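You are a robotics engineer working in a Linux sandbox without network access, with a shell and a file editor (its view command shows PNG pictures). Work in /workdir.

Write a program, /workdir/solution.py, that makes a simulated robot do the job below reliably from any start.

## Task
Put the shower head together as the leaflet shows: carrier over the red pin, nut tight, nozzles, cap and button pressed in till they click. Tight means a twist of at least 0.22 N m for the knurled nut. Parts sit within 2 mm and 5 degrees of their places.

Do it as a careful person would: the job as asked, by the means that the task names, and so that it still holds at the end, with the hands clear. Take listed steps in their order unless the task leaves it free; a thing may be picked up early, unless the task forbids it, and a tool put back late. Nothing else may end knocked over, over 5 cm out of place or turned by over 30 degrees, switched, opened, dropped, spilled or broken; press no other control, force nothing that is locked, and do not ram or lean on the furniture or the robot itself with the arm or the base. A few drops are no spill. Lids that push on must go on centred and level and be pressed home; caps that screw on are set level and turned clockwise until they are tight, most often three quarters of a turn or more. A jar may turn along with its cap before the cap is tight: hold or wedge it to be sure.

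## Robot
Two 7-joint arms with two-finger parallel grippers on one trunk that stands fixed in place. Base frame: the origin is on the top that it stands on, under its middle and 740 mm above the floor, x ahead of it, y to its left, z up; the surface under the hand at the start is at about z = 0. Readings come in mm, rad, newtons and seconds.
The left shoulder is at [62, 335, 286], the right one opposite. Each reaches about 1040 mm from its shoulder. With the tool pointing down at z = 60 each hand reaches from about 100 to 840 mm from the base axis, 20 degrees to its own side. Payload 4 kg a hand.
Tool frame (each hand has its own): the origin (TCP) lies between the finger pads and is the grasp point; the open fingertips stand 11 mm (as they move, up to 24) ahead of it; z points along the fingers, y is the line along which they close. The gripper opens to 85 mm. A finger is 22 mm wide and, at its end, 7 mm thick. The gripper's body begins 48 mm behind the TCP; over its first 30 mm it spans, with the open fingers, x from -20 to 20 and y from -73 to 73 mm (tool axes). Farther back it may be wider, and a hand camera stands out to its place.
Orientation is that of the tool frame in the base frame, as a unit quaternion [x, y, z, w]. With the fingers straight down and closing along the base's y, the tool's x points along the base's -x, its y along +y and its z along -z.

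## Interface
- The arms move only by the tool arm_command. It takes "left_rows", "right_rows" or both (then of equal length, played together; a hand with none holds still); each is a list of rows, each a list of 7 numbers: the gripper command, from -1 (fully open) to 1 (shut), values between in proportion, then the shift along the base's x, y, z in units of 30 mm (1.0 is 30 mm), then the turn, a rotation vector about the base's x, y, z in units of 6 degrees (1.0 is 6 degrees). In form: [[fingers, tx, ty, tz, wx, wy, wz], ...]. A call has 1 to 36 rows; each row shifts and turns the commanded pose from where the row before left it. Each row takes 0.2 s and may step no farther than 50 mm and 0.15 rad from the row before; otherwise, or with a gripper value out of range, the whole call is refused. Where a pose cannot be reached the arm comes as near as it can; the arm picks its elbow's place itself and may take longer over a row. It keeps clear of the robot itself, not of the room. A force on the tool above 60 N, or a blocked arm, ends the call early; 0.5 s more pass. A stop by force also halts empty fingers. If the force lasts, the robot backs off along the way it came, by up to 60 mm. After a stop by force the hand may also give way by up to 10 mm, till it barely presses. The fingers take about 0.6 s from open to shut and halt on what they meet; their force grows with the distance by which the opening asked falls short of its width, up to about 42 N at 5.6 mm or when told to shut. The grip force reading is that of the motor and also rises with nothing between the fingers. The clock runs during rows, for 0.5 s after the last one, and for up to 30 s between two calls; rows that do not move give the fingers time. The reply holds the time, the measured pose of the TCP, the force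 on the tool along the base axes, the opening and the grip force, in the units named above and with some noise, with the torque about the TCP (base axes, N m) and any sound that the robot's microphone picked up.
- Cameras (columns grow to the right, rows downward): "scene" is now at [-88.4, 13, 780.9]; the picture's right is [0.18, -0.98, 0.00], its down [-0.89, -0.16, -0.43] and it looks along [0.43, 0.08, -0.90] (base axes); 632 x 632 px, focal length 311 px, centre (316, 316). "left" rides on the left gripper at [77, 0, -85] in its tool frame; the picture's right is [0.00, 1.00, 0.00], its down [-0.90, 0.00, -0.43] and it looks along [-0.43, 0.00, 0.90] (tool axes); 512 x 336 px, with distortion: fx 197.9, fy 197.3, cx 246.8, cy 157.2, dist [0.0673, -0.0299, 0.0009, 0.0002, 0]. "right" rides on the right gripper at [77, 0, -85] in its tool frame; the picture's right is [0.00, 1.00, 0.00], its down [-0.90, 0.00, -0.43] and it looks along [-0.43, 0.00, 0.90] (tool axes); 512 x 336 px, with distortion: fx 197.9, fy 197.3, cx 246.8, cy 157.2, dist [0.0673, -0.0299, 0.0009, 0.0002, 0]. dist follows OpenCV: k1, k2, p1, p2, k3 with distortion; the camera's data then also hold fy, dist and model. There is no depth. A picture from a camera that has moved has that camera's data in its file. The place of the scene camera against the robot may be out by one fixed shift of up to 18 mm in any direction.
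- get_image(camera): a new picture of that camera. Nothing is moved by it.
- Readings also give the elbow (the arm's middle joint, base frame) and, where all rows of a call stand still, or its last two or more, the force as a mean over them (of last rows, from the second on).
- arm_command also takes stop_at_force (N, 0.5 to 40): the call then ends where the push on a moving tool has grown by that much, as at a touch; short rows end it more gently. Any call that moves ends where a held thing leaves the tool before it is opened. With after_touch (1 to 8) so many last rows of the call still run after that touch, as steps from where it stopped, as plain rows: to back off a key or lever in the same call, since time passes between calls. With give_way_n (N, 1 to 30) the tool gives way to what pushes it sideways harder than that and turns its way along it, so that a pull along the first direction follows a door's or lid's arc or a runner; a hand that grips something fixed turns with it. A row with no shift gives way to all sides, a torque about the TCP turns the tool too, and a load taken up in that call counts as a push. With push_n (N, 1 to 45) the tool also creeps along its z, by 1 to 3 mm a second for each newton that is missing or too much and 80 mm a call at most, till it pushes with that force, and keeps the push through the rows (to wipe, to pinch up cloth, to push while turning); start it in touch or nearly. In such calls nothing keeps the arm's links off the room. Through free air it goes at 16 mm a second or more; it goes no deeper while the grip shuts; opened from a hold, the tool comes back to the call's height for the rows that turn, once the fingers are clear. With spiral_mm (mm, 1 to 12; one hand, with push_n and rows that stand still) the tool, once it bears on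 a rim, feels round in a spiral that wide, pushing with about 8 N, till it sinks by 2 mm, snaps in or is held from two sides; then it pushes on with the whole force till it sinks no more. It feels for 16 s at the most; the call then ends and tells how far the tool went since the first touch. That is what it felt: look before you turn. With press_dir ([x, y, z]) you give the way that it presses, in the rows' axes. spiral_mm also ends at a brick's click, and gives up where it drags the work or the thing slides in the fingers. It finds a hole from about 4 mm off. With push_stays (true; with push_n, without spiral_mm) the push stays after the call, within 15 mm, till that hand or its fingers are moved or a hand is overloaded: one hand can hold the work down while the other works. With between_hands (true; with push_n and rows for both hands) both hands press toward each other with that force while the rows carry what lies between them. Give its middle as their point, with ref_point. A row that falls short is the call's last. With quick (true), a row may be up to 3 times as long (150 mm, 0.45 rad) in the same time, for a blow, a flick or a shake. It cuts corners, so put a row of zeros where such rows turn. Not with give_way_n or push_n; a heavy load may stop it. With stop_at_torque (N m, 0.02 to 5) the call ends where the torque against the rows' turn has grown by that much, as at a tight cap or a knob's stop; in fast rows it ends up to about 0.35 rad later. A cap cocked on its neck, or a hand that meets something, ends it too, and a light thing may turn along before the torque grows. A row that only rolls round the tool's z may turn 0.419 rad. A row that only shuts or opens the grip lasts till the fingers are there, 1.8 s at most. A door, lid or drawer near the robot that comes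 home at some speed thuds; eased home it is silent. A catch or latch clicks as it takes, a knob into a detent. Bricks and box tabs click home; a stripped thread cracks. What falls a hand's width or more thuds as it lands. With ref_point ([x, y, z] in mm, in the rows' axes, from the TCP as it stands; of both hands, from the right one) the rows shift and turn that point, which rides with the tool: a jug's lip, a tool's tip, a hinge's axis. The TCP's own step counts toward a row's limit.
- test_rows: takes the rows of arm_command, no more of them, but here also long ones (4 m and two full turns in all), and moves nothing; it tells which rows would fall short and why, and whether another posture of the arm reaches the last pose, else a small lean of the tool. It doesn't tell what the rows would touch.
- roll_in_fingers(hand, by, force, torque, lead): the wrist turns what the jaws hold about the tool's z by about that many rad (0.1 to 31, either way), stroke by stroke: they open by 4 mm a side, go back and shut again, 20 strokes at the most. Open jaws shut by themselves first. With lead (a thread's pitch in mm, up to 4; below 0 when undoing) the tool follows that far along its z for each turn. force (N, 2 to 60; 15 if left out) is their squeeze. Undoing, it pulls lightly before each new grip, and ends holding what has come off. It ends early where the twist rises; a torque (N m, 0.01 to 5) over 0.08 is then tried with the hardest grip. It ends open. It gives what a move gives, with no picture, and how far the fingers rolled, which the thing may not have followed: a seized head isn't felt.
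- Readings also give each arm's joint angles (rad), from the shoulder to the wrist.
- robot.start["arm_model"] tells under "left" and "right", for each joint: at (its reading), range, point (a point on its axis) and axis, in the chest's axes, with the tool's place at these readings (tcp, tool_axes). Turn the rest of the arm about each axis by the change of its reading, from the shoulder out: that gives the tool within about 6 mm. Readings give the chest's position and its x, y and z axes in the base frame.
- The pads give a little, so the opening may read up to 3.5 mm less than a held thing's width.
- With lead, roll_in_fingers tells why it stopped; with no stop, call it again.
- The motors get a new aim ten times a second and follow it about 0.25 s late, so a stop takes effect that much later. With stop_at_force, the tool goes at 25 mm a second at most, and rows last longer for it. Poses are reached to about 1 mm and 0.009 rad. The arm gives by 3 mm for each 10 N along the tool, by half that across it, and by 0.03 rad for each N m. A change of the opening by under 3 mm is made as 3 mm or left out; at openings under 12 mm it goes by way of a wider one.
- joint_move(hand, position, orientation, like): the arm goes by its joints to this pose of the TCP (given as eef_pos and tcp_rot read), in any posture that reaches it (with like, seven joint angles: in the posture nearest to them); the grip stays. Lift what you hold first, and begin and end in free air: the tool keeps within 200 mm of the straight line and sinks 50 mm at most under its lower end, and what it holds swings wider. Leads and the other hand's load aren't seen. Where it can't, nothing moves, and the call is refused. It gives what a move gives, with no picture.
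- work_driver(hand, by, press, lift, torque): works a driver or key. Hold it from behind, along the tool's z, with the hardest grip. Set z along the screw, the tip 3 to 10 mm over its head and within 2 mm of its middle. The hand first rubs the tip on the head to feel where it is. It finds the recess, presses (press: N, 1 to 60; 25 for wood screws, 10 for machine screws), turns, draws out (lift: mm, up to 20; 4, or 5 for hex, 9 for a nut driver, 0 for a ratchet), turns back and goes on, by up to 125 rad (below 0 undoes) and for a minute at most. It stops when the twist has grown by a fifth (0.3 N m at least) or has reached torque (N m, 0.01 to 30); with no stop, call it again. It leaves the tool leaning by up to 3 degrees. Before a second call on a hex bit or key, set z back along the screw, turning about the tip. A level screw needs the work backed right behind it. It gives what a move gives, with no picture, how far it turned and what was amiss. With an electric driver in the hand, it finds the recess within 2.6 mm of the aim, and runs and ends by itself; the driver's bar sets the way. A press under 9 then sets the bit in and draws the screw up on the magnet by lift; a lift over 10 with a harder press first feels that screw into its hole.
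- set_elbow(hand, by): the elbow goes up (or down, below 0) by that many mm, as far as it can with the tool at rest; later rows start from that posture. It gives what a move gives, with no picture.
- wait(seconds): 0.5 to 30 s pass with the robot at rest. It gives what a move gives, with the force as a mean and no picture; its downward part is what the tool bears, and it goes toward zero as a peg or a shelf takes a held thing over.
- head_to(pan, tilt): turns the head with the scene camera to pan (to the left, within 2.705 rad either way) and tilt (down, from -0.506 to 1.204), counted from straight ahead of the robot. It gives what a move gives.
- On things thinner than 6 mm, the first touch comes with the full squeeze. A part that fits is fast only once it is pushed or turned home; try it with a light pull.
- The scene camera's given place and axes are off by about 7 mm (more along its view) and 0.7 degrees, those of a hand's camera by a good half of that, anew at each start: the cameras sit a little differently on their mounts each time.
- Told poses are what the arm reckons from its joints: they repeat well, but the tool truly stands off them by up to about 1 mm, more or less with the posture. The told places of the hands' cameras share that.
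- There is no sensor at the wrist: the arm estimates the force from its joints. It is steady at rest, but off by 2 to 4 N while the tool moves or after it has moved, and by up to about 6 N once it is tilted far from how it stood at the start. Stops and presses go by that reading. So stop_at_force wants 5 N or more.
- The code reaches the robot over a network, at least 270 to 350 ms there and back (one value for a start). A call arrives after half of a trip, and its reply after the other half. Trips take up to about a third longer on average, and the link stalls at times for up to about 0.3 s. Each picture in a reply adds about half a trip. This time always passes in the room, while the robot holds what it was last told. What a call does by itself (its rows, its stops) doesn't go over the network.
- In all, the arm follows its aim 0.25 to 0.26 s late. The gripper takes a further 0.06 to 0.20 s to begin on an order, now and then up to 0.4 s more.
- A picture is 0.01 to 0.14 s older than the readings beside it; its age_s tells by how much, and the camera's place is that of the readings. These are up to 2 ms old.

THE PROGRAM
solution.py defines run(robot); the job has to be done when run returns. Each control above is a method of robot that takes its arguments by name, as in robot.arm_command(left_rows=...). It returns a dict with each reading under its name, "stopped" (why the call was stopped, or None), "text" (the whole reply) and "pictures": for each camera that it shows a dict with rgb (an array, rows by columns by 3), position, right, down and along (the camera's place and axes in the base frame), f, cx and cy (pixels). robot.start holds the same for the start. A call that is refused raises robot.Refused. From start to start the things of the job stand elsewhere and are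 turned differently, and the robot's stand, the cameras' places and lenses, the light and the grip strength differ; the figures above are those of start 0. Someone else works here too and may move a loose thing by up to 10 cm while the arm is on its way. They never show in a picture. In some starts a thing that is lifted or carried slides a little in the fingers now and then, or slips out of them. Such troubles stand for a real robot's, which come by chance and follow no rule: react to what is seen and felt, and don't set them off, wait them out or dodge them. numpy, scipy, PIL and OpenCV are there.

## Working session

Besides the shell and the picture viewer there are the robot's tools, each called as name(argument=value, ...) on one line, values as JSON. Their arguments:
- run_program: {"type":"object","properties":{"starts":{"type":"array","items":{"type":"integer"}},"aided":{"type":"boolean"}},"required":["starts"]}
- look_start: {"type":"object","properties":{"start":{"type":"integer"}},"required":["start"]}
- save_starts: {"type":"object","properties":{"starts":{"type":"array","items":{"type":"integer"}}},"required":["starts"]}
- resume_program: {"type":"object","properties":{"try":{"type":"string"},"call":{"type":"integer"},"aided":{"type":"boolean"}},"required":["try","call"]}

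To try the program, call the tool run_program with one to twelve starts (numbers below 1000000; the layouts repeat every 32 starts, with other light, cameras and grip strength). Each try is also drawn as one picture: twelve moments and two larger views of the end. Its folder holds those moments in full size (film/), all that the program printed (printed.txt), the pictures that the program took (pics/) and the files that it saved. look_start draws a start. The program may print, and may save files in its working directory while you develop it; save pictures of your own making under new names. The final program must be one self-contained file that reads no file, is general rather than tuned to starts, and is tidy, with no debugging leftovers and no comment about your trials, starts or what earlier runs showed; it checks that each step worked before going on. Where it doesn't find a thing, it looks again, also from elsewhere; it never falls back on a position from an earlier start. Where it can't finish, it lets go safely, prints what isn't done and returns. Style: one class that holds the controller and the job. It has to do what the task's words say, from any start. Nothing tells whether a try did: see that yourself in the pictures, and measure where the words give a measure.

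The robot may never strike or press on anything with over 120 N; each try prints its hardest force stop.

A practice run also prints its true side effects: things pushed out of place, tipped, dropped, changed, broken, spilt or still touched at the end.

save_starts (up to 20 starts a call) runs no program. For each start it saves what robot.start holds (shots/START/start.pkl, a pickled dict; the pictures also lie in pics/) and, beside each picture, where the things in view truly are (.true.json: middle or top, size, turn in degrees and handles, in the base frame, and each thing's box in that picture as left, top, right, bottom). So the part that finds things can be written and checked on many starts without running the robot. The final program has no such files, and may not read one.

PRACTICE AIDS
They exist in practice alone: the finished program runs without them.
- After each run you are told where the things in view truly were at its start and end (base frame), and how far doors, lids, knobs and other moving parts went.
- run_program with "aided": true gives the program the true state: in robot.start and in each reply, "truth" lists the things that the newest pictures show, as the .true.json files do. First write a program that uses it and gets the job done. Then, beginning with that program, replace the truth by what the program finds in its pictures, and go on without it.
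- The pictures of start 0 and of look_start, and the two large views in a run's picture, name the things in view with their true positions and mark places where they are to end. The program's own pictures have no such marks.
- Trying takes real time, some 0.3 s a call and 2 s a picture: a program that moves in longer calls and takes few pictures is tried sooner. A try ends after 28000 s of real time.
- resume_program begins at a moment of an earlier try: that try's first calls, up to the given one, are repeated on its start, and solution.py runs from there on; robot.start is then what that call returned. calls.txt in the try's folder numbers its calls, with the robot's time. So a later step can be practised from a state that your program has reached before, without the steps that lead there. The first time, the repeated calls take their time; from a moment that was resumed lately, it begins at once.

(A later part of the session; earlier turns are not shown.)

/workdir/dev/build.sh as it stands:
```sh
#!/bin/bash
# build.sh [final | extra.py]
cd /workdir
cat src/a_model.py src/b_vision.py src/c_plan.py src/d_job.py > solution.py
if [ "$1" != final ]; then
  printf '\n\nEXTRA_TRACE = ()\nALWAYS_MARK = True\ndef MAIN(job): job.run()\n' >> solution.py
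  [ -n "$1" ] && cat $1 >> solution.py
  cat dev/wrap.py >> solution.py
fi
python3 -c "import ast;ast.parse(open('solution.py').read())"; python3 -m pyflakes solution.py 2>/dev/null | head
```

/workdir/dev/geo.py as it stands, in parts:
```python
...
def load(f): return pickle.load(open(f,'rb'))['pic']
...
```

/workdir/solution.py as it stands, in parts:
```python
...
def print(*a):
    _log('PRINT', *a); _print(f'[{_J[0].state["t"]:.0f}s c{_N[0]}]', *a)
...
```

```bash
cd /workdir && dev/build.sh final && cp solution.py dev/final_047.py && diff dev/final_042.py solution.py; awk 'length>100' solution.py | wc -l; tail -4 solution.py
```

```text
253c253
<                  np.vstack([circle(64.5, 1, 5), circle(58.5, 5, 1)]), 6, (1.2, 1.2, 2.5)),
---
>                  np.vstack([circle(64.5, 1, 5), circle(58.5, 5, 1)]), 6, (-2, -0.5, 2.5)),
891c891
<         least = usual = -2.0
---
>         usual = least
1406c1406,1408
<         if not self.move(grip.tool, stop_at_force=14):
---
>         # The ring is so thin that the fingertips have to touch the table if it lies there.
>         sink = 1.5 if step.name == 'ring' and thing.pose[2, 3] < 1 else 0
>         if not self.move(raised(grip.tool, -sink), stop_at_force=14):
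0


def run(robot):
    ShowerHeadJob(robot).run()
```

run_program(starts=[22,23,24,25,26,27,28,29,30,31])

```text
start 22: the program ran to its end; ended at 849 s after 414 calls; force stops 0; side effects: none; picture: runs/047_start22/film.png
truly, at the start (base frame, mm): water filter middle [490.0, -244.0, 10.0], turned -103.0 degrees; flow limiter middle [426.0, -170.0, 7.0], turned 166.0 degrees; sealing ring middle [442.0, 168.0, 15.0], turned -97.0 degrees; nozzle carrier middle [169.0, 76.0, 11.0], turned -27.0 degrees; spray face middle [397.0, 338.0, 14.0], turned -1.0 degrees; rain nozzle middle [197.0, -330.0, 9.0], turned 166.0 degrees; jet nozzle middle [112.0, -178.0, 9.0], turned -152.0 degrees; rain nozzle middle [290.0, -328.0, 9.0], turned -23.0 degrees; jet nozzle middle [372.0, -162.0, 9.0], turned 96.0 degrees; rain nozzle middle [187.0, -61.0, 9.0], turned 45.0 degrees; jet nozzle middle [346.0, -297.0, 9.0], turned 89.0 degrees; knurled nut middle [196.0, -123.0, 6.0], turned -20.0 degrees; trim cap middle [316.0, -530.0, 7.0], turned 162.0 degrees; mode button middle [438.0, -214.0, 8.0], turned -110.0 degrees; leaflet middle [649.0, 0.0, 133.0], turned -84.0 degrees; ring rest middle [442.0, 168.0, 6.0], turned -97.0 degrees
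truly, at the end (base frame, mm): nozzle carrier middle [314.0, -49.0, 57.0], turned -90.0 degrees; spray face middle [314.0, -49.0, 54.0], turned -90.0 degrees; rain nozzle middle [280.0, -29.0, 58.0], turned -142.0 degrees; jet nozzle middle [280.0, -69.0, 58.0], turned -167.0 degrees; rain nozzle middle [315.0, -89.0, 58.0], turned -180.0 degrees; jet nozzle middle [314.0, -9.0, 58.0], turned 170.0 degrees; rain nozzle middle [349.0, -29.0, 58.0], turned 120.0 degrees; jet nozzle middle [349.0, -69.0, 58.0], turned 27.0 degrees; knurled nut middle [315.0, -50.0, 74.0], turned -87.0 degrees; trim cap middle [315.0, -50.0, 81.0], turned -108.0 degrees; mode button middle [433.0, -50.0, 40.0], turned -125.0 degrees
rain nozzle: the fingers did not get the rain nozzle
rain nozzle: it slipped out of the fingers
The shower head is put together.

start 23: the program ran to its end; ended at 1869 s after 1007 calls; force stops 1, the hardest at 60 N; side effects: none; picture: runs/047_start23/film.png
truly, at the start (base frame, mm): water filter middle [328.0, -216.0, 10.0], turned 146.0 degrees; flow limiter middle [392.0, -71.0, 7.0], turned 137.0 degrees; sealing ring middle [412.0, 261.0, 15.0], turned -95.0 degrees; nozzle carrier middle [212.0, 291.0, 11.0], turned -61.0 degrees; spray face middle [322.0, 489.0, 14.0], turned -85.0 degrees; rain nozzle middle [239.0, -211.0, 9.0], turned 59.0 degrees; jet nozzle middle [355.0, -100.0, 9.0], turned -75.0 degrees; rain nozzle middle [161.0, -29.0, 9.0], turned -34.0 degrees; jet nozzle middle [224.0, -323.0, 9.0], turned -28.0 degrees; rain nozzle middle [148.0, -275.0, 9.0], turned 10.0 degrees; jet nozzle middle [215.0, -79.0, 9.0], turned 161.0 degrees; knurled nut middle [70.0, -150.0, 6.0], turned -99.0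 degrees; trim cap middle [283.0, -89.0, 7.0], turned 136.0 degrees; mode button middle [447.0, -8.0, 8.0], turned 172.0 degrees; leaflet middle [641.0, 76.0, 133.0], turned -93.0 degrees; ring rest middle [412.0, 261.0, 6.0], turned -95.0 degrees
truly, at the end (base frame, mm): spray face middle [266.0, 100.0, 54.0], turned -90.0 degrees; rain nozzle middle [231.0, 121.0, 58.0], turned 14.0 degrees; jet nozzle middle [265.0, 141.0, 58.0], turned -14.0 degrees; rain nozzle middle [300.0, 121.0, 58.0], turned 133.0 degrees; jet nozzle middle [300.0, 81.0, 58.0], turned -72.0 degrees; rain nozzle middle [266.0, 61.0, 58.0], turned 63.0 degrees; jet nozzle middle [231.0, 81.0, 58.0], turned 148.0 degrees; knurled nut middle [265.0, 100.0, 74.0], turned -16.0 degrees; trim cap middle [265.0, 100.0, 82.0], turned 136.0 degrees; mode button middle [383.0, 100.0, 40.0], turned -173.0 degrees
carrier: it slipped out of the fingers
rain nozzle: it slipped out of the fingers
rain nozzle: it slipped out of the fingers
A push fit may be loose.

start 24: the program ran to its end; ended at 681 s after 333 calls; force stops 0; side effects: none; picture: runs/047_start24/film.png
truly, at the start (base frame, mm): water filter middle [375.0, -99.0, 10.0], turned -139.0 degrees; sealing ring middle [413.0, 134.0, 15.0], turned -114.0 degrees; nozzle carrier middle [234.0, 207.0, 11.0], turned -85.0 degrees; spray face middle [339.0, 381.0, 14.0], turned 88.0 degrees; rain nozzle middle [369.0, -260.0, 9.0], turned 15.0 degrees; jet nozzle middle [477.0, -123.0, 9.0], turned 52.0 degrees; rain nozzle middle [430.0, -127.0, 9.0], turned -130.0 degrees; jet nozzle middle [395.0, 17.0, 9.0], turned -125.0 degrees; rain nozzle middle [490.0, 22.0, 9.0], turned 85.0 degrees; jet nozzle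 middle [211.0, -203.0, 9.0], turned -95.0 degrees; knurled nut middle [453.0, -203.0, 6.0], turned -108.0 degrees; trim cap middle [236.0, -247.0, 7.0], turned 89.0 degrees; mode button middle [252.0, -178.0, 8.0], turned 128.0 degrees; leaflet middle [638.0, -148.0, 133.0], turned -88.0 degrees; ring rest middle [413.0, 134.0, 6.0], turned -114.0 degrees
truly, at the end (base frame, mm): spray face middle [264.0, -50.0, 54.0], turned 30.0 degrees; rain nozzle middle [265.0, -90.0, 58.0], turned 136.0 degrees; jet nozzle middle [300.0, -70.0, 58.0], turned 7.0 degrees; rain nozzle middle [300.0, -30.0, 58.0], turned -40.0 degrees; jet nozzle middle [230.0, -70.0, 58.0], turned -124.0 degrees; rain nozzle middle [230.0, -30.0, 58.0], turned 99.0 degrees; jet nozzle middle [265.0, -10.0, 58.0], turned 11.0 degrees; knurled nut middle [265.0, -50.0, 74.0], turned -135.0 degrees; trim cap middle [265.0, -50.0, 81.0], turned 104.0 degrees; mode button middle [383.0, -50.0, 40.0], turned 143.0 degrees
The shower head is put together.

start 25: the program ran to its end; ended at 930 s after 429 calls; force stops 0; side effects: none; picture: runs/047_start25/film.png
truly, at the start (base frame, mm): water filter middle [430.0, -1.0, 10.0], turned 90.0 degrees; flow limiter middle [688.0, -189.0, 7.0], turned 71.0 degrees; sealing ring middle [768.0, -54.0, 15.0], turned -177.0 degrees; nozzle carrier middle [762.0, 166.0, 11.0], turned -139.0 degrees; spray face middle [963.0, 75.0, 14.0], turned 121.0 degrees; rain nozzle middle [525.0, 169.0, 9.0], turned 61.0 degrees; jet nozzle middle [392.0, 67.0, 9.0], turned 126.0 degrees; rain nozzle middle [389.0, 141.0, 9.0], turned 41.0 degrees; jet nozzle middle [617.0, 147.0, 9.0], turned 164.0 degrees; rain nozzle middle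 [435.0, -55.0, 9.0], turned -96.0 degrees; jet nozzle middle [375.0, 1.0, 9.0], turned -15.0 degrees; knurled nut middle [524.0, -144.0, 6.0], turned 26.0 degrees; trim cap middle [412.0, -147.0, 7.0], turned 128.0 degrees; mode button middle [488.0, 94.0, 8.0], turned 113.0 degrees; leaflet middle [513.0, -342.0, 133.0], turned 174.0 degrees
truly, at the end (base frame, mm): spray face middle [600.0, 35.0, 54.0], turned 59.0 degrees; rain nozzle middle [620.0, 1.0, 58.0], turned 150.0 degrees; jet nozzle middle [580.0, 70.0, 58.0], turned -160.0 degrees; rain nozzle middle [560.0, 36.0, 58.0], turned -19.0 degrees; jet nozzle middle [640.0, 35.0, 58.0], turned 163.0 degrees; rain nozzle middle [620.0, 70.0, 58.0], turned -155.0 degrees; jet nozzle middle [580.0, 1.0, 58.0], turned 45.0 degrees; knurled nut middle [600.0, 35.0, 74.0], turned 12.0 degrees; trim cap middle [600.0, 35.0, 82.0], turned 142.0 degrees; mode button middle [600.0, -83.0, 41.0], turned 97.0 degrees
jet nozzle: it slipped out of the fingers
The shower head is put together.

start 26: the program ran to its end; ended at 366 s after 133 calls; force stops 0; side effects: none; picture: runs/047_start26/film.png
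truly, at the start (base frame, mm): water filter middle [178.0, -298.0, 10.0], turned -111.0 degrees; flow limiter middle [293.0, -322.0, 7.0], turned -175.0 degrees; sealing ring middle [398.0, 289.0, 15.0], turned -91.0 degrees; nozzle carrier middle [217.0, 270.0, 11.0], turned -51.0 degrees; spray face middle [431.0, 459.0, 14.0], turned -171.0 degrees; rain nozzle middle [276.0, -27.0, 9.0], turned -38.0 degrees; jet nozzle middle [314.0, -112.0, 9.0], turned -44.0 degrees; jet nozzle middle [382.0, -12.0, 9.0], turned 144.0 degrees; rain nozzle middle [380.0, -138.0, 9.0], turned -92.0 degrees; jet nozzle middle [153.0, -31.0, 9.0], turned 4.0 degrees; knurled nut middle [132.0, -217.0, 6.0], turned 32.0 degrees; trim cap middle [377.0, -93.0, 7.0], turned -179.0 degrees; mode button middle [244.0, -183.0, 8.0], turned 116.0 degrees; leaflet middle [575.0, -4.0, 133.0], turned -90.0 degrees; ring rest middle [398.0, 289.0, 6.0], turned -91.0 degrees
truly, at the end (base frame, mm): water filter middle [123.0, -291.0, 10.0], turned -117.0 degrees; flow limiter middle [293.0, -322.0, 7.0], turned -175.0 degrees; sealing ring middle [398.0, 289.0, 15.0], turned -91.0 degrees; nozzle carrier middle [217.0, 270.0, 11.0], turned -51.0 degrees; spray face middle [431.0, 459.0, 14.0], turned -171.0 degrees; rain nozzle middle [276.0, -27.0, 9.0], turned -38.0 degrees; jet nozzle middle [314.0, -112.0, 9.0], turned -44.0 degrees; rain nozzle middle [86.0, 9.0, 9.0], turned 26.0 degrees; jet nozzle middle [382.0, -12.0, 9.0], turned 144.0 degrees; rain nozzle middle [380.0, -138.0, 9.0], turned -92.0 degrees; jet nozzle middle [153.0, -31.0, 9.0], turned 4.0 degrees; knurled nut middle [132.0, -217.0, 6.0], turned 32.0 degrees; trim cap middle [377.0, -93.0, 7.0], turned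 -179.0 degrees; mode button middle [244.0, -183.0, 8.0], turned 116.0 degrees
filter: it slipped out of the fingers
filter: the filter cannot be reached
filter: the filter cannot be reached
filter: the filter cannot be reached
filter: the filter cannot be reached
filter: the filter cannot be reached
filter: the filter cannot be reached
filter: the filter cannot be reached
Stopped: the filter could not be fitted. Not done: filter, limiter, ring, carrier, rain nozzle, rain nozzle, rain nozzle, jet nozzle, jet nozzle, jet nozzle, spray face, nut, cap, button

start 27: the program ran to its end; ended at 686 s after 345 calls; force stops 0; side effects: none; picture: runs/047_start27/film.png
truly, at the start (base frame, mm): water filter middle [205.0, -113.0, 10.0], turned -136.0 degrees; flow limiter middle [290.0, -461.0, 7.0], turned 118.0 degrees; sealing ring middle [409.0, 204.0, 15.0], turned -91.0 degrees; nozzle carrier middle [233.0, 208.0, 11.0], turned -37.0 degrees; spray face middle [229.0, 400.0, 14.0], turned -169.0 degrees; rain nozzle middle [103.0, -116.0, 9.0], turned 133.0 degrees; jet nozzle middle [404.0, -168.0, 9.0], turned -170.0 degrees; rain nozzle middle [160.0, -35.0, 9.0], turned -180.0 degrees; jet nozzle middle [348.0, -209.0, 9.0], turned -21.0 degrees; rain nozzle middle [197.0, -267.0, 9.0], turned 84.0 degrees; jet nozzle middle [381.0, -111.0, 9.0], turned -53.0 degrees; knurled nut middle [302.0, -273.0, 6.0], turned -134.0 degrees; trim cap middle [174.0, -352.0, 7.0], turned 52.0 degrees; mode button middle [475.0, -53.0, 8.0], turned 133.0 degrees; leaflet middle [682.0, 34.0, 133.0], turned -97.0 degrees; ring rest middle [409.0, 204.0, 6.0], turned -91.0 degrees
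truly, at the end (base frame, mm): nozzle carrier middle [315.0, 0.0, 57.0], turned -90.0 degrees; spray face middle [315.0, 0.0, 54.0], turned 150.0 degrees; rain nozzle middle [280.0, 20.0, 58.0], turned 147.0 degrees; jet nozzle middle [349.0, -20.0, 58.0], turned 131.0 degrees; rain nozzle middle [349.0, 20.0, 58.0], turned -136.0 degrees; jet nozzle middle [280.0, -20.0, 58.0], turned -81.0 degrees; rain nozzle middle [315.0, -40.0, 58.0], turned 144.0 degrees; jet nozzle middle [315.0, 40.0, 58.0], turned 21.0 degrees; knurled nut middle [315.0, 0.0, 74.0], turned -176.0 degrees; trim cap middle [315.0, 0.0, 81.0], turned 82.0 degrees; mode button middle [433.0, 0.0, 41.0], turned 178.0 degrees
The shower head is put together.

start 28: the program ran to its end; ended at 992 s after 457 calls; force stops 0; side effects: none; picture: runs/047_start28/film.png
truly, at the start (base frame, mm): water filter middle [512.0, -92.0, 10.0], turned 125.0 degrees; flow limiter middle [586.0, 159.0, 7.0], turned -155.0 degrees; sealing ring middle [798.0, -86.0, 15.0], turned 175.0 degrees; nozzle carrier middle [762.0, 88.0, 11.0], turned -13.0 degrees; spray face middle [950.0, 148.0, 14.0], turned -86.0 degrees; rain nozzle middle [320.0, 125.0, 9.0], turned -62.0 degrees; jet nozzle middle [462.0, 42.0, 9.0], turned 138.0 degrees; rain nozzle middle [455.0, 99.0, 9.0], turned -93.0 degrees; jet nozzle middle [654.0, 167.0, 9.0], turned 17.0 degrees; rain nozzle middle [207.0, -42.0, 9.0], turned 65.0 degrees; jet nozzle middle [414.0, 125.0, 9.0], turned -127.0 degrees; knurled nut middle [317.0, -87.0, 6.0], turned -86.0 degrees; trim cap middle [320.0, 224.0, 7.0], turned 173.0 degrees; mode button middle [663.0, -114.0, 8.0], turned 178.0 degrees; leaflet middle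 [630.0, -314.0, 133.0], turned -177.0 degrees
truly, at the end (base frame, mm): spray face middle [600.0, 35.0, 54.0], turned -60.0 degrees; rain nozzle middle [620.0, 70.0, 58.0], turned -122.0 degrees; rain nozzle middle [621.0, 0.0, 58.0], turned -32.0 degrees; jet nozzle middle [580.0, 69.0, 58.0], turned 129.0 degrees; rain nozzle middle [561.0, 34.0, 58.0], turned -70.0 degrees; knurled nut middle [600.0, 35.0, 74.0], turned -144.0 degrees; trim cap middle [600.0, 35.0, 81.0], turned 115.0 degrees; mode button middle [600.0, -83.0, 40.0], turned 109.0 degrees
rain nozzle: it slipped out of the fingers
spray face: it slipped out of the fingers
cap: it slipped out of the fingers
button: the fingers did not get the button
button: the button is not where it was seen
The shower head is put together.

start 29: the program ran to its end; ended at 822 s after 394 calls; force stops 0; side effects: none; picture: runs/047_start29/film.png
truly, at the start (base frame, mm): water filter middle [582.0, -115.0, 10.0], turned 119.0 degrees; sealing ring middle [454.0, 246.0, 15.0], turned -74.0 degrees; nozzle carrier middle [135.0, 159.0, 11.0], turned 94.0 degrees; spray face middle [268.0, 406.0, 14.0], turned -106.0 degrees; rain nozzle middle [439.0, -330.0, 9.0], turned 94.0 degrees; jet nozzle middle [522.0, -35.0, 9.0], turned 124.0 degrees; rain nozzle middle [442.0, -145.0, 9.0], turned -36.0 degrees; jet nozzle middle [274.0, -108.0, 9.0], turned -19.0 degrees; rain nozzle middle [527.0, 114.0, 9.0], turned -91.0 degrees; jet nozzle middle [306.0, -154.0, 9.0], turned -67.0 degrees; knurled nut middle [182.0, -181.0, 6.0], turned 131.0 degrees; trim cap middle [218.0, -288.0, 7.0], turned 87.0 degrees; mode button middle [330.0, -69.0, 8.0], turned 154.0 degrees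; ring rest middle [454.0, 246.0, 6.0], turned -74.0 degrees; leaflet middle [691.0, 157.0, 133.0], turned -93.0 degrees
truly, at the end (base frame, mm): nozzle carrier middle [315.0, 50.0, 57.0], turned -90.0 degrees; spray face middle [314.0, 51.0, 54.0], turned -90.0 degrees; rain nozzle middle [315.0, 10.0, 58.0], turned 34.0 degrees; jet nozzle middle [315.0, 90.0, 58.0], turned -12.0 degrees; rain nozzle middle [281.0, 70.0, 58.0], turned -96.0 degrees; jet nozzle middle [280.0, 30.0, 58.0], turned 100.0 degrees; rain nozzle middle [350.0, 70.0, 58.0], turned -121.0 degrees; jet nozzle middle [350.0, 30.0, 58.0], turned -128.0 degrees; knurled nut middle [315.0, 50.0, 74.0], turned 107.0 degrees; trim cap middle [315.0, 50.0, 82.0], turned 118.0 degrees; mode button middle [433.0, 50.0, 40.0], turned -175.0 degrees
limiter: it slipped out of the fingers
spray face: it slipped out of the fingers
The shower head is put together.

start 30: the program ran to its end; ended at 864 s after 417 calls; force stops 0; side effects: none; picture: runs/047_start30/film.png
truly, at the start (base frame, mm): water filter middle [479.0, 87.0, 10.0], turned 58.0 degrees; flow limiter middle [355.0, -227.0, 7.0], turned -128.0 degrees; sealing ring middle [447.0, 205.0, 15.0], turned -95.0 degrees; nozzle carrier middle [217.0, 210.0, 11.0], turned -86.0 degrees; spray face middle [355.0, 380.0, 14.0], turned 101.0 degrees; rain nozzle middle [239.0, -168.0, 9.0], turned 110.0 degrees; jet nozzle middle [175.0, -243.0, 9.0], turned 44.0 degrees; rain nozzle middle [453.0, -76.0, 9.0], turned -89.0 degrees; jet nozzle middle [245.0, -118.0, 9.0], turned -34.0 degrees; rain nozzle middle [302.0, -212.0, 9.0], turned -145.0 degrees; jet nozzle middle [155.0, 74.0, 9.0], turned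 -55.0 degrees; knurled nut middle [354.0, -153.0, 6.0], turned -115.0 degrees; trim cap middle [420.0, -166.0, 7.0], turned -77.0 degrees; mode button middle [173.0, -184.0, 8.0], turned -178.0 degrees; ring rest middle [447.0, 205.0, 6.0], turned -95.0 degrees; leaflet middle [656.0, 18.0, 133.0], turned -91.0 degrees
truly, at the end (base frame, mm): spray face middle [314.0, 50.0, 54.0], turned 30.0 degrees; rain nozzle middle [350.0, 70.0, 58.0], turned 126.0 degrees; jet nozzle middle [349.0, 30.0, 58.0], turned -16.0 degrees; rain nozzle middle [281.0, 71.0, 58.0], turned -150.0 degrees; jet nozzle middle [315.0, 90.0, 58.0], turned -34.0 degrees; rain nozzle middle [314.0, 10.0, 58.0], turned -27.0 degrees; jet nozzle middle [280.0, 31.0, 58.0], turned -116.0 degrees; knurled nut middle [315.0, 50.0, 74.0], turned -113.0 degrees; trim cap middle [315.0, 50.0, 82.0], turned -62.0 degrees; mode button middle [433.0, 50.0, 41.0], turned -161.0 degrees
filter: the filter has moved
The shower head is put together.

start 31: the program ran to its end; ended at 682 s after 334 calls; force stops 0; side effects: none; picture: runs/047_start31/film.png
truly, at the start (base frame, mm): water filter middle [194.0, -123.0, 10.0], turned -14.0 degrees; flow limiter middle [351.0, -253.0, 7.0], turned 127.0 degrees; sealing ring middle [444.0, 158.0, 15.0], turned -85.0 degrees; nozzle carrier middle [238.0, 136.0, 11.0], turned -58.0 degrees; spray face middle [358.0, 394.0, 14.0], turned 97.0 degrees; rain nozzle middle [91.0, -129.0, 9.0], turned 124.0 degrees; jet nozzle middle [425.0, -290.0, 9.0], turned 169.0 degrees; rain nozzle middle [274.0, -286.0, 9.0], turned 131.0 degrees; jet nozzle middle [189.0, -214.0, 9.0], turned -154.0 degrees; rain nozzle middle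 [141.0, -303.0, 9.0], turned -135.0 degrees; jet nozzle middle [300.0, -532.0, 9.0], turned 10.0 degrees; knurled nut middle [492.0, -481.0, 6.0], turned -121.0 degrees; trim cap middle [489.0, -138.0, 7.0], turned 79.0 degrees; mode button middle [399.0, -208.0, 8.0], turned 7.0 degrees; leaflet middle [658.0, -113.0, 133.0], turned -85.0 degrees; ring rest middle [444.0, 158.0, 6.0], turned -85.0 degrees
truly, at the end (base frame, mm): nozzle carrier middle [316.0, -49.0, 57.0], turned -90.0 degrees; spray face middle [315.0, -49.0, 54.0], turned 30.0 degrees; rain nozzle middle [350.0, -29.0, 58.0], turned -161.0 degrees; jet nozzle middle [281.0, -70.0, 58.0], turned -71.0 degrees; rain nozzle middle [281.0, -30.0, 58.0], turned 71.0 degrees; jet nozzle middle [316.0, -9.0, 58.0], turned -80.0 degrees; rain nozzle middle [316.0, -89.0, 58.0], turned -100.0 degrees; jet nozzle middle [351.0, -69.0, 58.0], turned 116.0 degrees; knurled nut middle [315.0, -50.0, 74.0], turned -70.0 degrees; trim cap middle [315.0, -50.0, 81.0], turned -146.0 degrees; mode button middle [433.0, -50.0, 40.0], turned -8.0 degrees
The shower head is put together.
```

```bash
cd /workdir && cmp solution.py dev/final_047.py && python3 - <<'EOF'
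import cv2,numpy as np,glob
ims=[]
for s in (23,26,28):
    f=sorted(glob.glob(f'/workdir/runs/047_start{s}/film/*'))[-1]; im=cv2.imread(f); print(f,im.shape)
    film=cv2.imread(f'/workdir/runs/047_start{s}/film.png'); ims.append(film[600:])
cv2.imwrite('/workdir/dev/ends47.png',np.vstack(ims))
EOF
awk '{print $4}' runs/047_start23/calls.txt | sort | uniq -c; grep -n roll runs/047_start23/calls.txt; ls runs/047_start23/film
```

```text
/workdir/runs/047_start23/film/11_1869s.png (400, 640, 3)
/workdir/runs/047_start26/film/11_366s.png (400, 640, 3)
/workdir/runs/047_start28/film/11_992s.png (400, 640, 3)
    720 arm_command
    110 get_image
    174 joint_move
      2 roll_in_fingers
774:774 1478.6 s roll_in_fingers
775:775 1505.6 s roll_in_fingers
00_0s.png
01_47s.png
02_107s.png
03_176s.png
04_275s.png
05_429s.png
06_676s.png
07_800s.png
08_984s.png
09_1214s.png
10_1557s.png
11_1869s.png
```

View /workdir/dev/ends47.png

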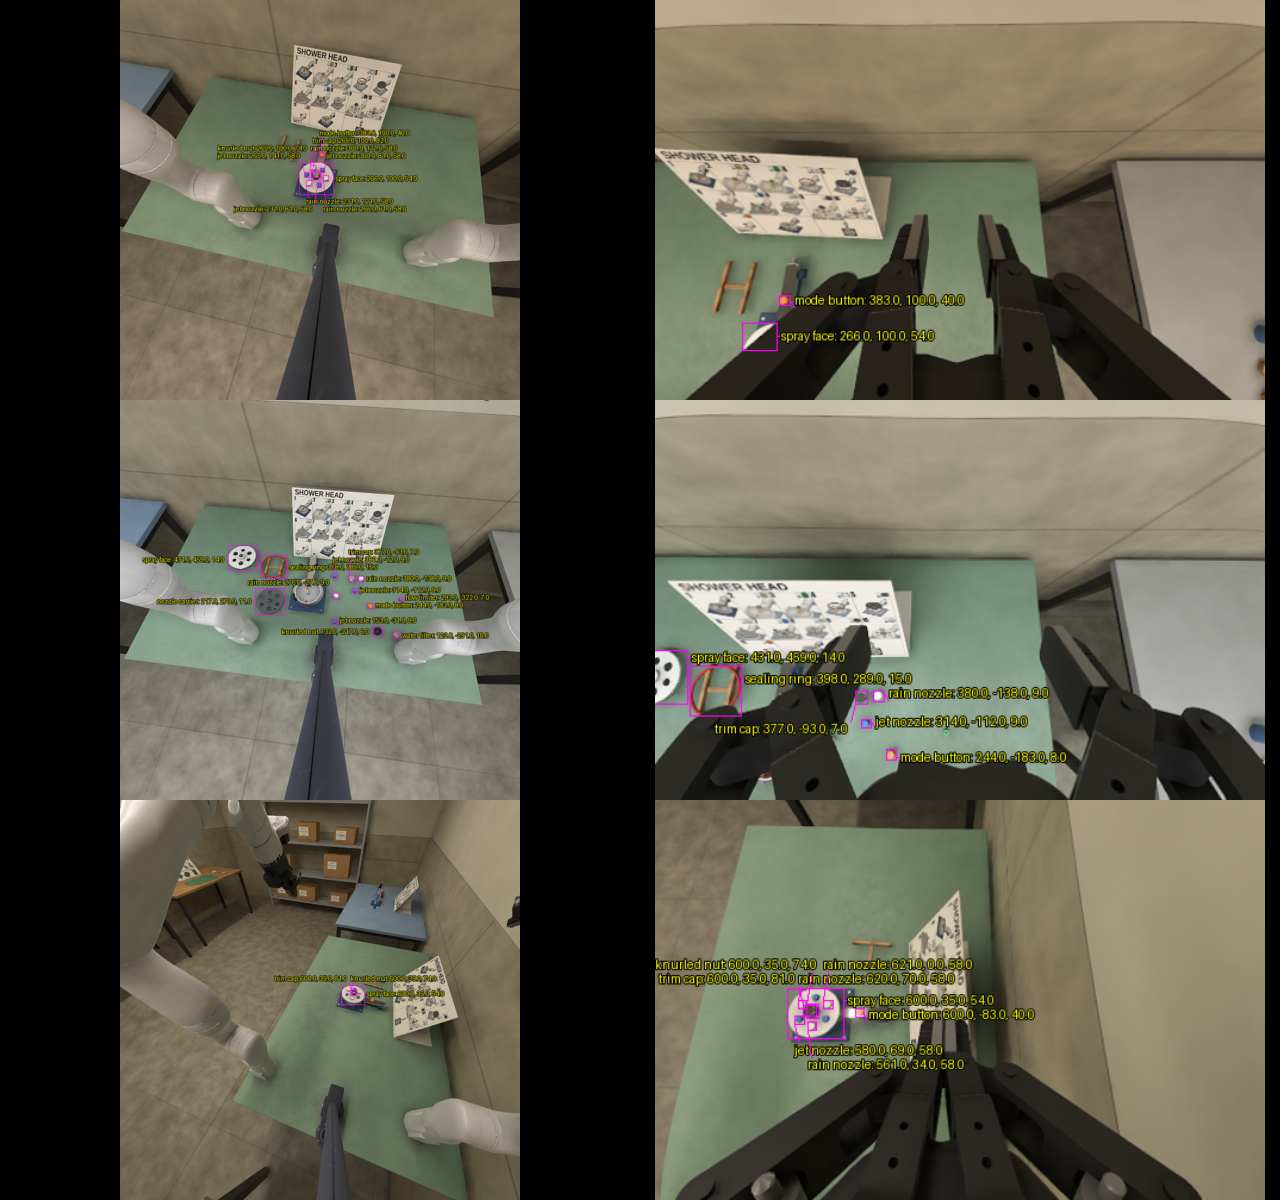

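```bash
cd /workdir && dev/build.sh && cat runs/047_start23/printed.txt | head -20
```

```text
carrier: it slipped out of the fingers
rain nozzle: it slipped out of the fingers
rain nozzle: it slipped out of the fingers
A push fit may be loose.
```

```bash
cd /workdir && python3 - <<'EOF'
import json,glob,numpy as np
calls=[l.split() for l in open('runs/047_start23/calls.txt')]
imgs=[c for c in calls if c[3]=='get_image']
fs=[f for f in sorted(glob.glob('runs/047_start23/pics/*.json'),key=lambda f:int(f.split('/')[-1].split('_')[0])) if not f.split('/')[-1].startswith('000')]
print(len(imgs),len(fs)); out=[]
for c,f in zip(imgs,fs):
    j=json.load(open(f)); p=np.array(j['position']).round().astype(int)
    out.append(f"{c[0]}:{float(c[1]):.0f}s {f.split('/')[-1][:-9]}{tuple(p.tolist())}")
print(' '.join(out[13:]))
EOF
```

```text
110 110
34:108s 049_(336, -239, 218) 37:112s 052_(366, -282, 142) 49:130s 067_(375, 101, 219) 52:134s 070_(408, -72, 219) 66:154s 087_(375, 100, 219) 69:159s 090_(428, 321, 219) 71:166s 093_(351, 244, 218) 79:182s 102_(276, 2, 219) 87:192s 111_(274, 2, 219) 91:202s 116_r(219, 307, 220) 101:218s 127_r(270, 211, 391) 103:222s 130_r(266, 196, 220) 105:224s 132_r(201, 273, 220) 107:226s 134_r(310, 305, 220) 109:229s 136_r(368, 207, 221) 118:245s 146_s(-96, 14, 776) 129:266s 158_r(136, 104, 242) 131:269s 160_r(58, 191, 242) 133:271s 162_r(172, 200, 241) 136:277s 166_r(72, 168, 221) 144:289s 174_r(200, 137, 220) 149:295s 180_r(200, 137, 167) 153:300s 184_r(201, 137, 220) 156:307s 188_r(166, -16, 220) 159:310s 191_r(182, 44, 140) 167:326s 200_r(274, 113, 391) 169:329s 202_r(254, 70, 221) 171:332s 204_r(193, 152, 220) 173:334s 206_r(304, 176, 221) 175:336s 208_r(355, 74, 220) 177:342s 210_r(405, 100, 220) 179:344s 213_r(364, 193, 221) 181:347s 215_r(478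, 191, 220) 183:349s 217_r(504, 80, 220) 185:355s 219_r(372, 147, 221) 187:357s 221_r(323, 236, 220) 189:359s 223_r(437, 246, 221) 191:362s 225_r(474, 138, 221) 195:372s 230_r(340, 98, 200) 201:385s 236_r(413, 103, 200) 207:404s 243_r(390, 148, 220) 210:408s 247_r(450, 148, 140) 222:429s 259_s(-96, 14, 776) 226:439s 264_(481, 221, 389) 228:443s 266_(435, 233, 219) 230:445s 268_(503, 309, 219) 232:448s 270_(548, 204, 219) 234:450s 272_(458, 134, 219) 236:456s 275_(464, 276, 219) 238:458s 277_(522, 359, 219) 240:461s 279_(580, 259, 219) 242:463s 281_(498, 180, 219) 245:475s 284_(441, 220, 201) 250:494s 290_(457, 334, 201) 261:517s 301_s(-96, 14, 776) 272:546s 313_(505, 370, 218) 274:548s 315_(544, 464, 219) 276:551s 317_(622, 380, 218) 279:555s 320_(559, 285, 219) 282:566s 323_(491, 312, 198) 288:587s 330_(481, 427, 198) 293:602s 335_(518, 371, 219) 296:606s 338_(577, 372, 139) 323:648s 367_(240, -215, 219) 325:650s 369_(340, -232, 218) 327:653s 371_(276, -326, 219) 329:655s 373_(169, -288, 219) 332:664s 376_(220, -154, 199) 338:677s 383_(288, -178, 198) 343:692s 388_(243, -227, 219) 346:696s 391_(259, -285, 138) 382:759s 429_(191, -218, 240) 384:762s 431_(235, -309, 240) 386:765s 433_(91, -201, 241) 389:772s 436_(203, -252, 199) 394:790s 441_(265, -244, 197) 401:800s 449_s(-96, 14, 776) 430:850s 479_(144, -200, 218) 432:853s 481_(235, -155, 219) 434:856s 483_(238, -268, 218) 437:869s 486_(198, -175, 198) 442:884s 491_(151, -214, 218) 445:889s 495_(181, -266, 139) 489:960s 540_(364, -114, 218) 492:963s 543_(393, -166, 138) 545:1049s 598_(225, -91, 219) 548:1053s 601_(269, -134, 138) 611:1152s 666_(228, -340, 219) 614:1156s 669_(243, -397, 138) 686:1277s 742_(335, 475, 219) 695:1293s 752_(318, 46, 219) 700:1298s 757_(319, 46, 168) 704:1303s 761_(319, 46, 219) 762:1395s 820_(57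, -162, 218) 765:1399s 823_(15, -204, 131) 836:1604s 896_(296, -101, 219) 915:1726s 977_(459, -20, 219)
```

run_program(starts=[23])

```text
start 23: the program ran to its end; ended at 685 s after 330 calls; force stops 0; side effects: none; picture: runs/048_start23/film.png
truly, at the start (base frame, mm): water filter middle [328.0, -216.0, 10.0], turned 146.0 degrees; flow limiter middle [392.0, -71.0, 7.0], turned 137.0 degrees; sealing ring middle [412.0, 261.0, 15.0], turned -95.0 degrees; nozzle carrier middle [212.0, 291.0, 11.0], turned -61.0 degrees; spray face middle [322.0, 489.0, 14.0], turned -85.0 degrees; rain nozzle middle [239.0, -211.0, 9.0], turned 59.0 degrees; jet nozzle middle [355.0, -100.0, 9.0], turned -75.0 degrees; rain nozzle middle [161.0, -29.0, 9.0], turned -34.0 degrees; jet nozzle middle [224.0, -323.0, 9.0], turned -28.0 degrees; rain nozzle middle [148.0, -275.0, 9.0], turned 10.0 degrees; jet nozzle middle [215.0, -79.0, 9.0], turned 161.0 degrees; knurled nut middle [70.0, -150.0, 6.0], turned -99.0 degrees; trim cap middle [283.0, -89.0, 7.0], turned 136.0 degrees; mode button middle [447.0, -8.0, 8.0], turned 172.0 degrees; leaflet middle [641.0, 76.0, 133.0], turned -93.0 degrees; ring rest middle [412.0, 261.0, 6.0], turned -95.0 degrees
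truly, at the end (base frame, mm): spray face middle [265.0, 100.0, 54.0], turned 150.0 degrees; rain nozzle middle [231.0, 120.0, 58.0], turned 14.0 degrees; jet nozzle middle [265.0, 140.0, 58.0], turned -77.0 degrees; rain nozzle middle [300.0, 120.0, 58.0], turned 24.0 degrees; jet nozzle middle [300.0, 80.0, 58.0], turned -73.0 degrees; rain nozzle middle [265.0, 60.0, 58.0], turned 63.0 degrees; jet nozzle middle [231.0, 80.0, 58.0], turned 116.0 degrees; knurled nut middle [265.0, 100.0, 74.0], turned -20.0 degrees; trim cap middle [265.0, 100.0, 81.0], turned 151.0 degrees; mode button middle [383.0, 100.0, 40.0], turned -172.0 degrees
[682s c329] The shower head is put together.
sim 685s calls 330 pics 48 cpu 25s
```

```bash
cd /workdir && python3 - <<'EOF'
calls=[l.split() for l in open('runs/047_start23/calls.txt')]
t=0;out=[]
for c in calls:
    out.append((int(c[0]),float(c[1])-t,c[3][:5])); t=float(c[1])
for a,b in ((159,168),(210,227),(296,324),(346,383),(980,1005)):
    print(' '.join(f'{n}{k[0]}{d:.1f}' for n,d,k in out if a<=n<=b)); print()
EOF
grep -h -o "heard: [^']*" runs/*/log.txt | sort | uniq -c; grep -n -B6 -A3 "heard:.*pop" runs/0[23]*/log.txt | cut -c1-210 | head -40
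```

```text
159g0.3 160a2.1 161a1.4 162a1.4 163a1.5 164j3.4 165a1.6 166j3.6 167g0.3 168j3.2

210g0.3 211a1.8 212a1.2 213j4.4 214a1.2 215j3.3 216a1.0 217a1.7 218a1.7 219a1.4 220a1.5 221a1.5 222g0.3 223j5.1 224a1.8 225j2.7 226g0.3 227j3.3

296g0.3 297a2.1 298a1.4 299a1.5 300a1.4 301j3.0 302a1.3 303a1.0 304a1.5 305a2.5 306a1.0 307a1.7 308a1.4 309a1.1 310a1.0 311j2.0 312a1.8 313a1.4 314a1.1 315a1.1 316a2.5 317a2.4 318a1.4 319a1.2 320a1.1 321a1.6 322j2.5 323g0.3 324j2.1

346g0.3 347a2.0 348a1.5 349a1.4 350a1.4 351j4.4 352a1.2 353a1.0 354a1.2 355a2.5 356a1.0 357a2.1 358a1.4 359a1.1 360a1.0 361j4.6 362a1.8 363a1.4 364a1.0 365a1.2 366a2.4 367a2.5 368a1.4 369a1.2 370a1.1 371j1.3 372a1.9 373a1.0 374a1.2 375a2.5 376a2.4 377a1.4 378a1.2 379a1.1 380a1.6 381j5.2 382g0.4 383j2.6

980j1.4 981a1.9 982a1.0 983a1.4 984a2.4 985a2.5 986a1.4 987a1.2 988a1.1 989j1.3 990a1.4 991a1.1 992a1.1 993a2.5 994a2.4 995a1.4 996a1.3 997j1.7 998a2.2 999a1.0 1000a1.2 1001a2.4 1002a2.4 1003a1.5 1004a1.4 1005a1.2

      8 heard: pop
    646 heard: snap
     43 heard: thud
      2 heard: thud, thud
runs/022_start5/log.txt-373-  c247 478s r arm_c {'stop_at_force': 14} [974.2 -51.2  43.9  12.   54.1] F [1 1 0] w 49.0    err [ 0.1 -0.3  0.3]
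runs/022_start5/log.txt-374-  c248 480s r arm_c  [974.  -51.   43.4  11.8  54.1] F [1 1 0] w 34.9   
runs/022_start5/log.txt-375-  c249 482s r arm_c  [973.8 -50.8  69.2  11.9  54. ] F [ 1  1 -3] w 34.9    err [-0.3  0.1  0.6]
runs/022_start5/log.txt-376-  c250 484s r arm_c  [885.  -70.3 136.2  11.6  54.1] F [ 2  2 -2] w 34.9    err [ 0.3 -0.8  1.2]
runs/022_start5/log.txt-377-put_down
runs/022_start5/log.txt-378-  c251 look scene #39
runs/022_start5/log.txt:379:  c252 492s r joint  [362.  127.3 135.4  56.7  54. ] F [ 0  4 -2] w 34.9 q [ 1.   0.6  0.   2.4 -0.  -0.8  0. ]  ['heard: pop']
runs/022_start5/log.txt-380-  c253 494s r arm_c  [412.8 203.3  68.3  56.6  54.1] F [ 1  3 -2] w 34.9    err [-0.1 -0.3 -0.1]
runs/022_start5/log.txt-381-  c254 495s r arm_c  [412.6 203.   51.1  56.7  54. ] F [ 1  4 -1] w 34.9    err [-0.3 -0.6 -0.3]
runs/022_start5/log.txt-382-  c255 496s r arm_c {'stop_at_force': 10} [413.  203.3  43.6  56.7  54. ] F [1 4 1] w 34.9    err [ 0.1 -0.3  0.5]
--
runs/025_start5/log.txt-3238-    fit [ 0.15  0.69  0.22 -0.05 -0.28 -0.1 ] q0.88
runs/025_start5/log.txt-3239-  c2411 5020s r arm_c  [599.9  35.2 135.7  45.2   0.1] F [ 1 -2 -2] w 34.9    err [0.  0.6 0.7]
runs/025_start5/log.txt-3240-  c2412 5022s r arm_c  [598.9  35.4 110.6  45.2   0.1] F [ 1 -2 -1] w 34.9    err [-1.   0.8  0.4]
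runs/025_start5/log.txt-3241-  c2413 5023s r arm_c  [599.7  34.9 104.2  45.2   0.1] F [ 1 -1 -2] w 34.9    err [-0.2  0.3  0. ]
runs/025_start5/log.txt-3242-  c2414 5025s r arm_c {'stop_at_force': 11} [600.4  35.6  97.3  45.    0.2] F [ 1 -1 -2] w 34.9  STOP stopped in row 1 (right hand): the force on the tool changed by as much as was 
runs/025_start5/log.txt-3243-    height_over 13.10
runs/025_start5/log.txt:3244:  c2415 5042s r arm_c {'push_n': 12, 'spiral_mm': 3} [603.   37.6  95.4  45.5   0.6] F [ 2 -1  4] w 34.9   ['the right tool went since the first touch: [2.8, 1.8, -1.6]', 'heard: po
runs/025_start5/log.txt-3245-    height_over 11.21
runs/025_start5/log.txt-3246-PRINT spray face: the spray face did not go into its place
runs/025_start5/log.txt-3247-recover
--
runs/025_start5/log.txt-3300-    fit [ 0.47  0.69 -0.24 -0.01 -0.14 -0.24] q0.85
runs/025_start5/log.txt-3301-  c2455 5109s r arm_c  [599.   33.6 135.2  45.3   0.1] F [ 1 -1 -2] w 34.9    err [-0.1 -0.2  0.2]
runs/025_start5/log.txt-3302-  c2456 5110s r arm_c  [599.7  33.8 110.5  45.3   0.2] F [ 0 -1 -2] w 34.9    err [ 0.6 -0.   0.3]
runs/025_start5/log.txt-3303-  c2457 5112s r arm_c  [598.9  33.8 104.4  45.3   0.2] F [ 1  1 -2] w 34.9    err [-0.2 -0.   0.2]
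runs/025_start5/log.txt-3304-  c2458 5113s r arm_c {'stop_at_force': 11} [600.3  35.4  96.2  45.3   0.1] F [ 1  1 -2] w 34.9  STOP stopped in row 1 (right hand): the force on the tool changed by as much as was 
runs/025_start5/log.txt-3305-    height_over 12.00
runs/025_start5/log.txt:3306:  c2459 5131s r arm_c {'push_n': 12, 'spiral_mm': 3} [598.6  37.2  94.2  46.2   2.4] F [4 4 1] w 34.9   ['the right tool went since the first touch: [-1.6, 1.6, -1.9]', 'heard: pop'
runs/025_start5/log.txt-3307-    height_over 10.04
runs/025_start5/log.txt-3308-PRINT spray face: the spray face did not go into its place
runs/025_start5/log.txt-3309-recover
--
runs/025_start5/log.txt-3364-    fit [ 0.97  0.64  0.34 -0.03 -0.22  0.1 ] q0.85
runs/025_start5/log.txt-3365-  c2500 5197s r arm_c  [599.5  33.9 134.6  45.2   0.1] F [ 0  0 -3] w 34.9    err [ 0.1 -0.2 -0.4]
runs/025_start5/log.txt-3366-  c2501 5198s r arm_c  [599.8  34.  111.6  45.2   0.2] F [ 2  0 -3] w 34.9    err [ 0.4 -0.1  0.5]
runs/025_start5/log.txt-3367-  c2502 5200s r arm_c  [599.7  34.  104.4  45.2   0.1] F [ 1  0 -1] w 34.9    err [ 0.3 -0.1 -0.7]
runs/025_start5/log.txt-3368-  c2503 5201s r arm_c {'stop_at_force': 11} [600.7  35.6  95.3  45.1   0.4] F [ 2  2 -1] w 34.9  STOP stopped in row 1 (right hand): the force on the tool changed by as much as was 
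runs/025_start5/log.txt-3369-    height_over 10.20
runs/025_start5/log.txt:3370:  c2504 5219s r arm_c {'push_n': 12, 'spiral_mm': 3} [601.1  36.1  94.3  46.5   1.9] F [0 2 5] w 34.9   ['the right tool went since the first touch: [0.4, 0.4, -1.0]', 'heard: pop']
```

```bash
cd /workdir && cat > solution.py <<'EOF'
def run(robot):
    s = robot.start
    print([l[:150] for l in s['text'].split('\n') if not l.startswith(('left_', 'right_', 'chest', 'head pan'))])
    for h in ('left', 'right'):
        print(h, s[h + '_eef_pos'], s[h + '_contact_force'], s[h + '_gripper_width'])
EOF
```

```text
(no output)
```

resume_program(try="047_start23", call=305)

```text
start 23: the program ran to its end; ended at 619 s after 0 calls; force stops 0; side effects: hs carrier is still touched; picture: runs/049_start23/film.png
truly, at the start (base frame, mm): water filter middle [328.0, -216.0, 10.0], turned 146.0 degrees; flow limiter middle [392.0, -71.0, 7.0], turned 137.0 degrees; sealing ring middle [412.0, 261.0, 15.0], turned -95.0 degrees; nozzle carrier middle [212.0, 291.0, 11.0], turned -61.0 degrees; spray face middle [322.0, 489.0, 14.0], turned -85.0 degrees; rain nozzle middle [239.0, -211.0, 9.0], turned 59.0 degrees; jet nozzle middle [355.0, -100.0, 9.0], turned -75.0 degrees; rain nozzle middle [161.0, -29.0, 9.0], turned -34.0 degrees; jet nozzle middle [224.0, -323.0, 9.0], turned -28.0 degrees; rain nozzle middle [148.0, -275.0, 9.0], turned 10.0 degrees; jet nozzle middle [215.0, -79.0, 9.0], turned 161.0 degrees; knurled nut middle [70.0, -150.0, 6.0], turned -99.0 degrees; trim cap middle [283.0, -89.0, 7.0], turned 136.0 degrees; mode button middle [447.0, -8.0, 8.0], turned 172.0 degrees; leaflet middle [641.0, 76.0, 133.0], turned -93.0 degrees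; ring rest middle [412.0, 261.0, 6.0], turned -95.0 degrees
truly, at the end (base frame, mm): water filter middle [299.0, 100.0, 26.0], turned -154.0 degrees; flow limiter middle [299.0, 100.0, 38.0], turned 137.0 degrees; sealing ring middle [265.0, 100.0, 43.0], turned -51.0 degrees; nozzle carrier middle [266.0, 100.0, 56.0], turned -90.0 degrees; spray face middle [322.0, 489.0, 14.0], turned -85.0 degrees; rain nozzle middle [239.0, -211.0, 9.0], turned 59.0 degrees; jet nozzle middle [355.0, -100.0, 9.0], turned -75.0 degrees; rain nozzle middle [517.0, 316.0, 11.0], turned -123.0 degrees; jet nozzle middle [224.0, -323.0, 9.0], turned -28.0 degrees; rain nozzle middle [148.0, -275.0, 9.0], turned 10.0 degrees; jet nozzle middle [215.0, -79.0, 9.0], turned 161.0 degrees; knurled nut middle [70.0, -150.0, 6.0], turned -99.0 degrees; trim cap middle [283.0, -89.0, 7.0], turned 136.0 degrees; mode button middle [447.0, -8.0, 8.0], turned 172.0 degrees; ring rest middle [411.0, 261.0, 6.0], turned -95.0 degrees; leaflet middle [641.0, 76.0, 133.0], turned -93.0 degrees
['t: 618.8', "left joints allow a turn about the tool's z of: [4.014, -4.712]"]
left [300.3, 120.0, 78.2] [-4.7, 1.9, 23.8] 0.0
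right [499.4, -330.1, 599.9] [0.5, -1.0, 0.6] 28.0
```

```bash
cd /workdir && dev/build.sh && python3 - <<'EOF'
import cv2,glob,json,numpy as np
fs=sorted(glob.glob('runs/047_start26/pics/*.json'),key=lambda f:int(f.split('/')[-1].split('_')[0]))
sel=[]
for f in fs[15:]:
    j=json.load(open(f)); p=np.array(j['position'])
    if 'scene' not in f and np.hypot(p[0]-123,p[1]+291)<190: sel.append(f[:-5]+'.png'); 
print(len(sel),sel[:8])
ims=[cv2.imread(s) for s in sel[2:6]]
while len(ims)<4: ims.append(np.zeros_like(ims[0]))
cv2.imwrite('dev/base26.png',np.vstack([np.hstack(ims[:2]),np.hstack(ims[2:4])]))
EOF
```

```text
36 ['runs/047_start26/pics/049_left.png', 'runs/047_start26/pics/060_left.png', 'runs/047_start26/pics/062_left.png', 'runs/047_start26/pics/065_left.png', 'runs/047_start26/pics/067_left.png', 'runs/047_start26/pics/071_left.png', 'runs/047_start26/pics/076_left.png', 'runs/047_start26/pics/078_left.png']
```

run_program(starts=[26])

```text
start 26: the program ran to its end; ended at 1174 s after 592 calls; force stops 0; side effects: none; picture: runs/050_start26/film.png
truly, at the start (base frame, mm): water filter middle [178.0, -298.0, 10.0], turned -111.0 degrees; flow limiter middle [293.0, -322.0, 7.0], turned -175.0 degrees; sealing ring middle [398.0, 289.0, 15.0], turned -91.0 degrees; nozzle carrier middle [217.0, 270.0, 11.0], turned -51.0 degrees; spray face middle [431.0, 459.0, 14.0], turned -171.0 degrees; rain nozzle middle [276.0, -27.0, 9.0], turned -38.0 degrees; jet nozzle middle [314.0, -112.0, 9.0], turned -44.0 degrees; jet nozzle middle [382.0, -12.0, 9.0], turned 144.0 degrees; rain nozzle middle [380.0, -138.0, 9.0], turned -92.0 degrees; jet nozzle middle [153.0, -31.0, 9.0], turned 4.0 degrees; knurled nut middle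 [132.0, -217.0, 6.0], turned 32.0 degrees; trim cap middle [377.0, -93.0, 7.0], turned -179.0 degrees; mode button middle [244.0, -183.0, 8.0], turned 116.0 degrees; leaflet middle [575.0, -4.0, 133.0], turned -90.0 degrees; ring rest middle [398.0, 289.0, 6.0], turned -91.0 degrees
truly, at the end (base frame, mm): spray face middle [264.0, 100.0, 54.0], turned 150.0 degrees; rain nozzle middle [299.0, 120.0, 58.0], turned 36.0 degrees; jet nozzle middle [299.0, 80.0, 58.0], turned -105.0 degrees; rain nozzle middle [230.0, 120.0, 58.0], turned -59.0 degrees; jet nozzle middle [264.0, 140.0, 58.0], turned 144.0 degrees; rain nozzle middle [264.0, 60.0, 58.0], turned -18.0 degrees; jet nozzle middle [230.0, 80.0, 58.0], turned 35.0 degrees; knurled nut middle [265.0, 100.0, 74.0], turned 18.0 degrees; trim cap middle [265.0, 100.0, 81.0], turned -165.0 degrees; mode button middle [383.0, 100.0, 40.0], turned 133.0 degrees
[202s c94] ring: it slipped out of the fingers
[415s c218] rain nozzle: it slipped out of the fingers
[949s c513] nut: it slipped out of the fingers
[1171s c591] The shower head is put together.
sim 1174s calls 592 pics 104 cpu 86s
```

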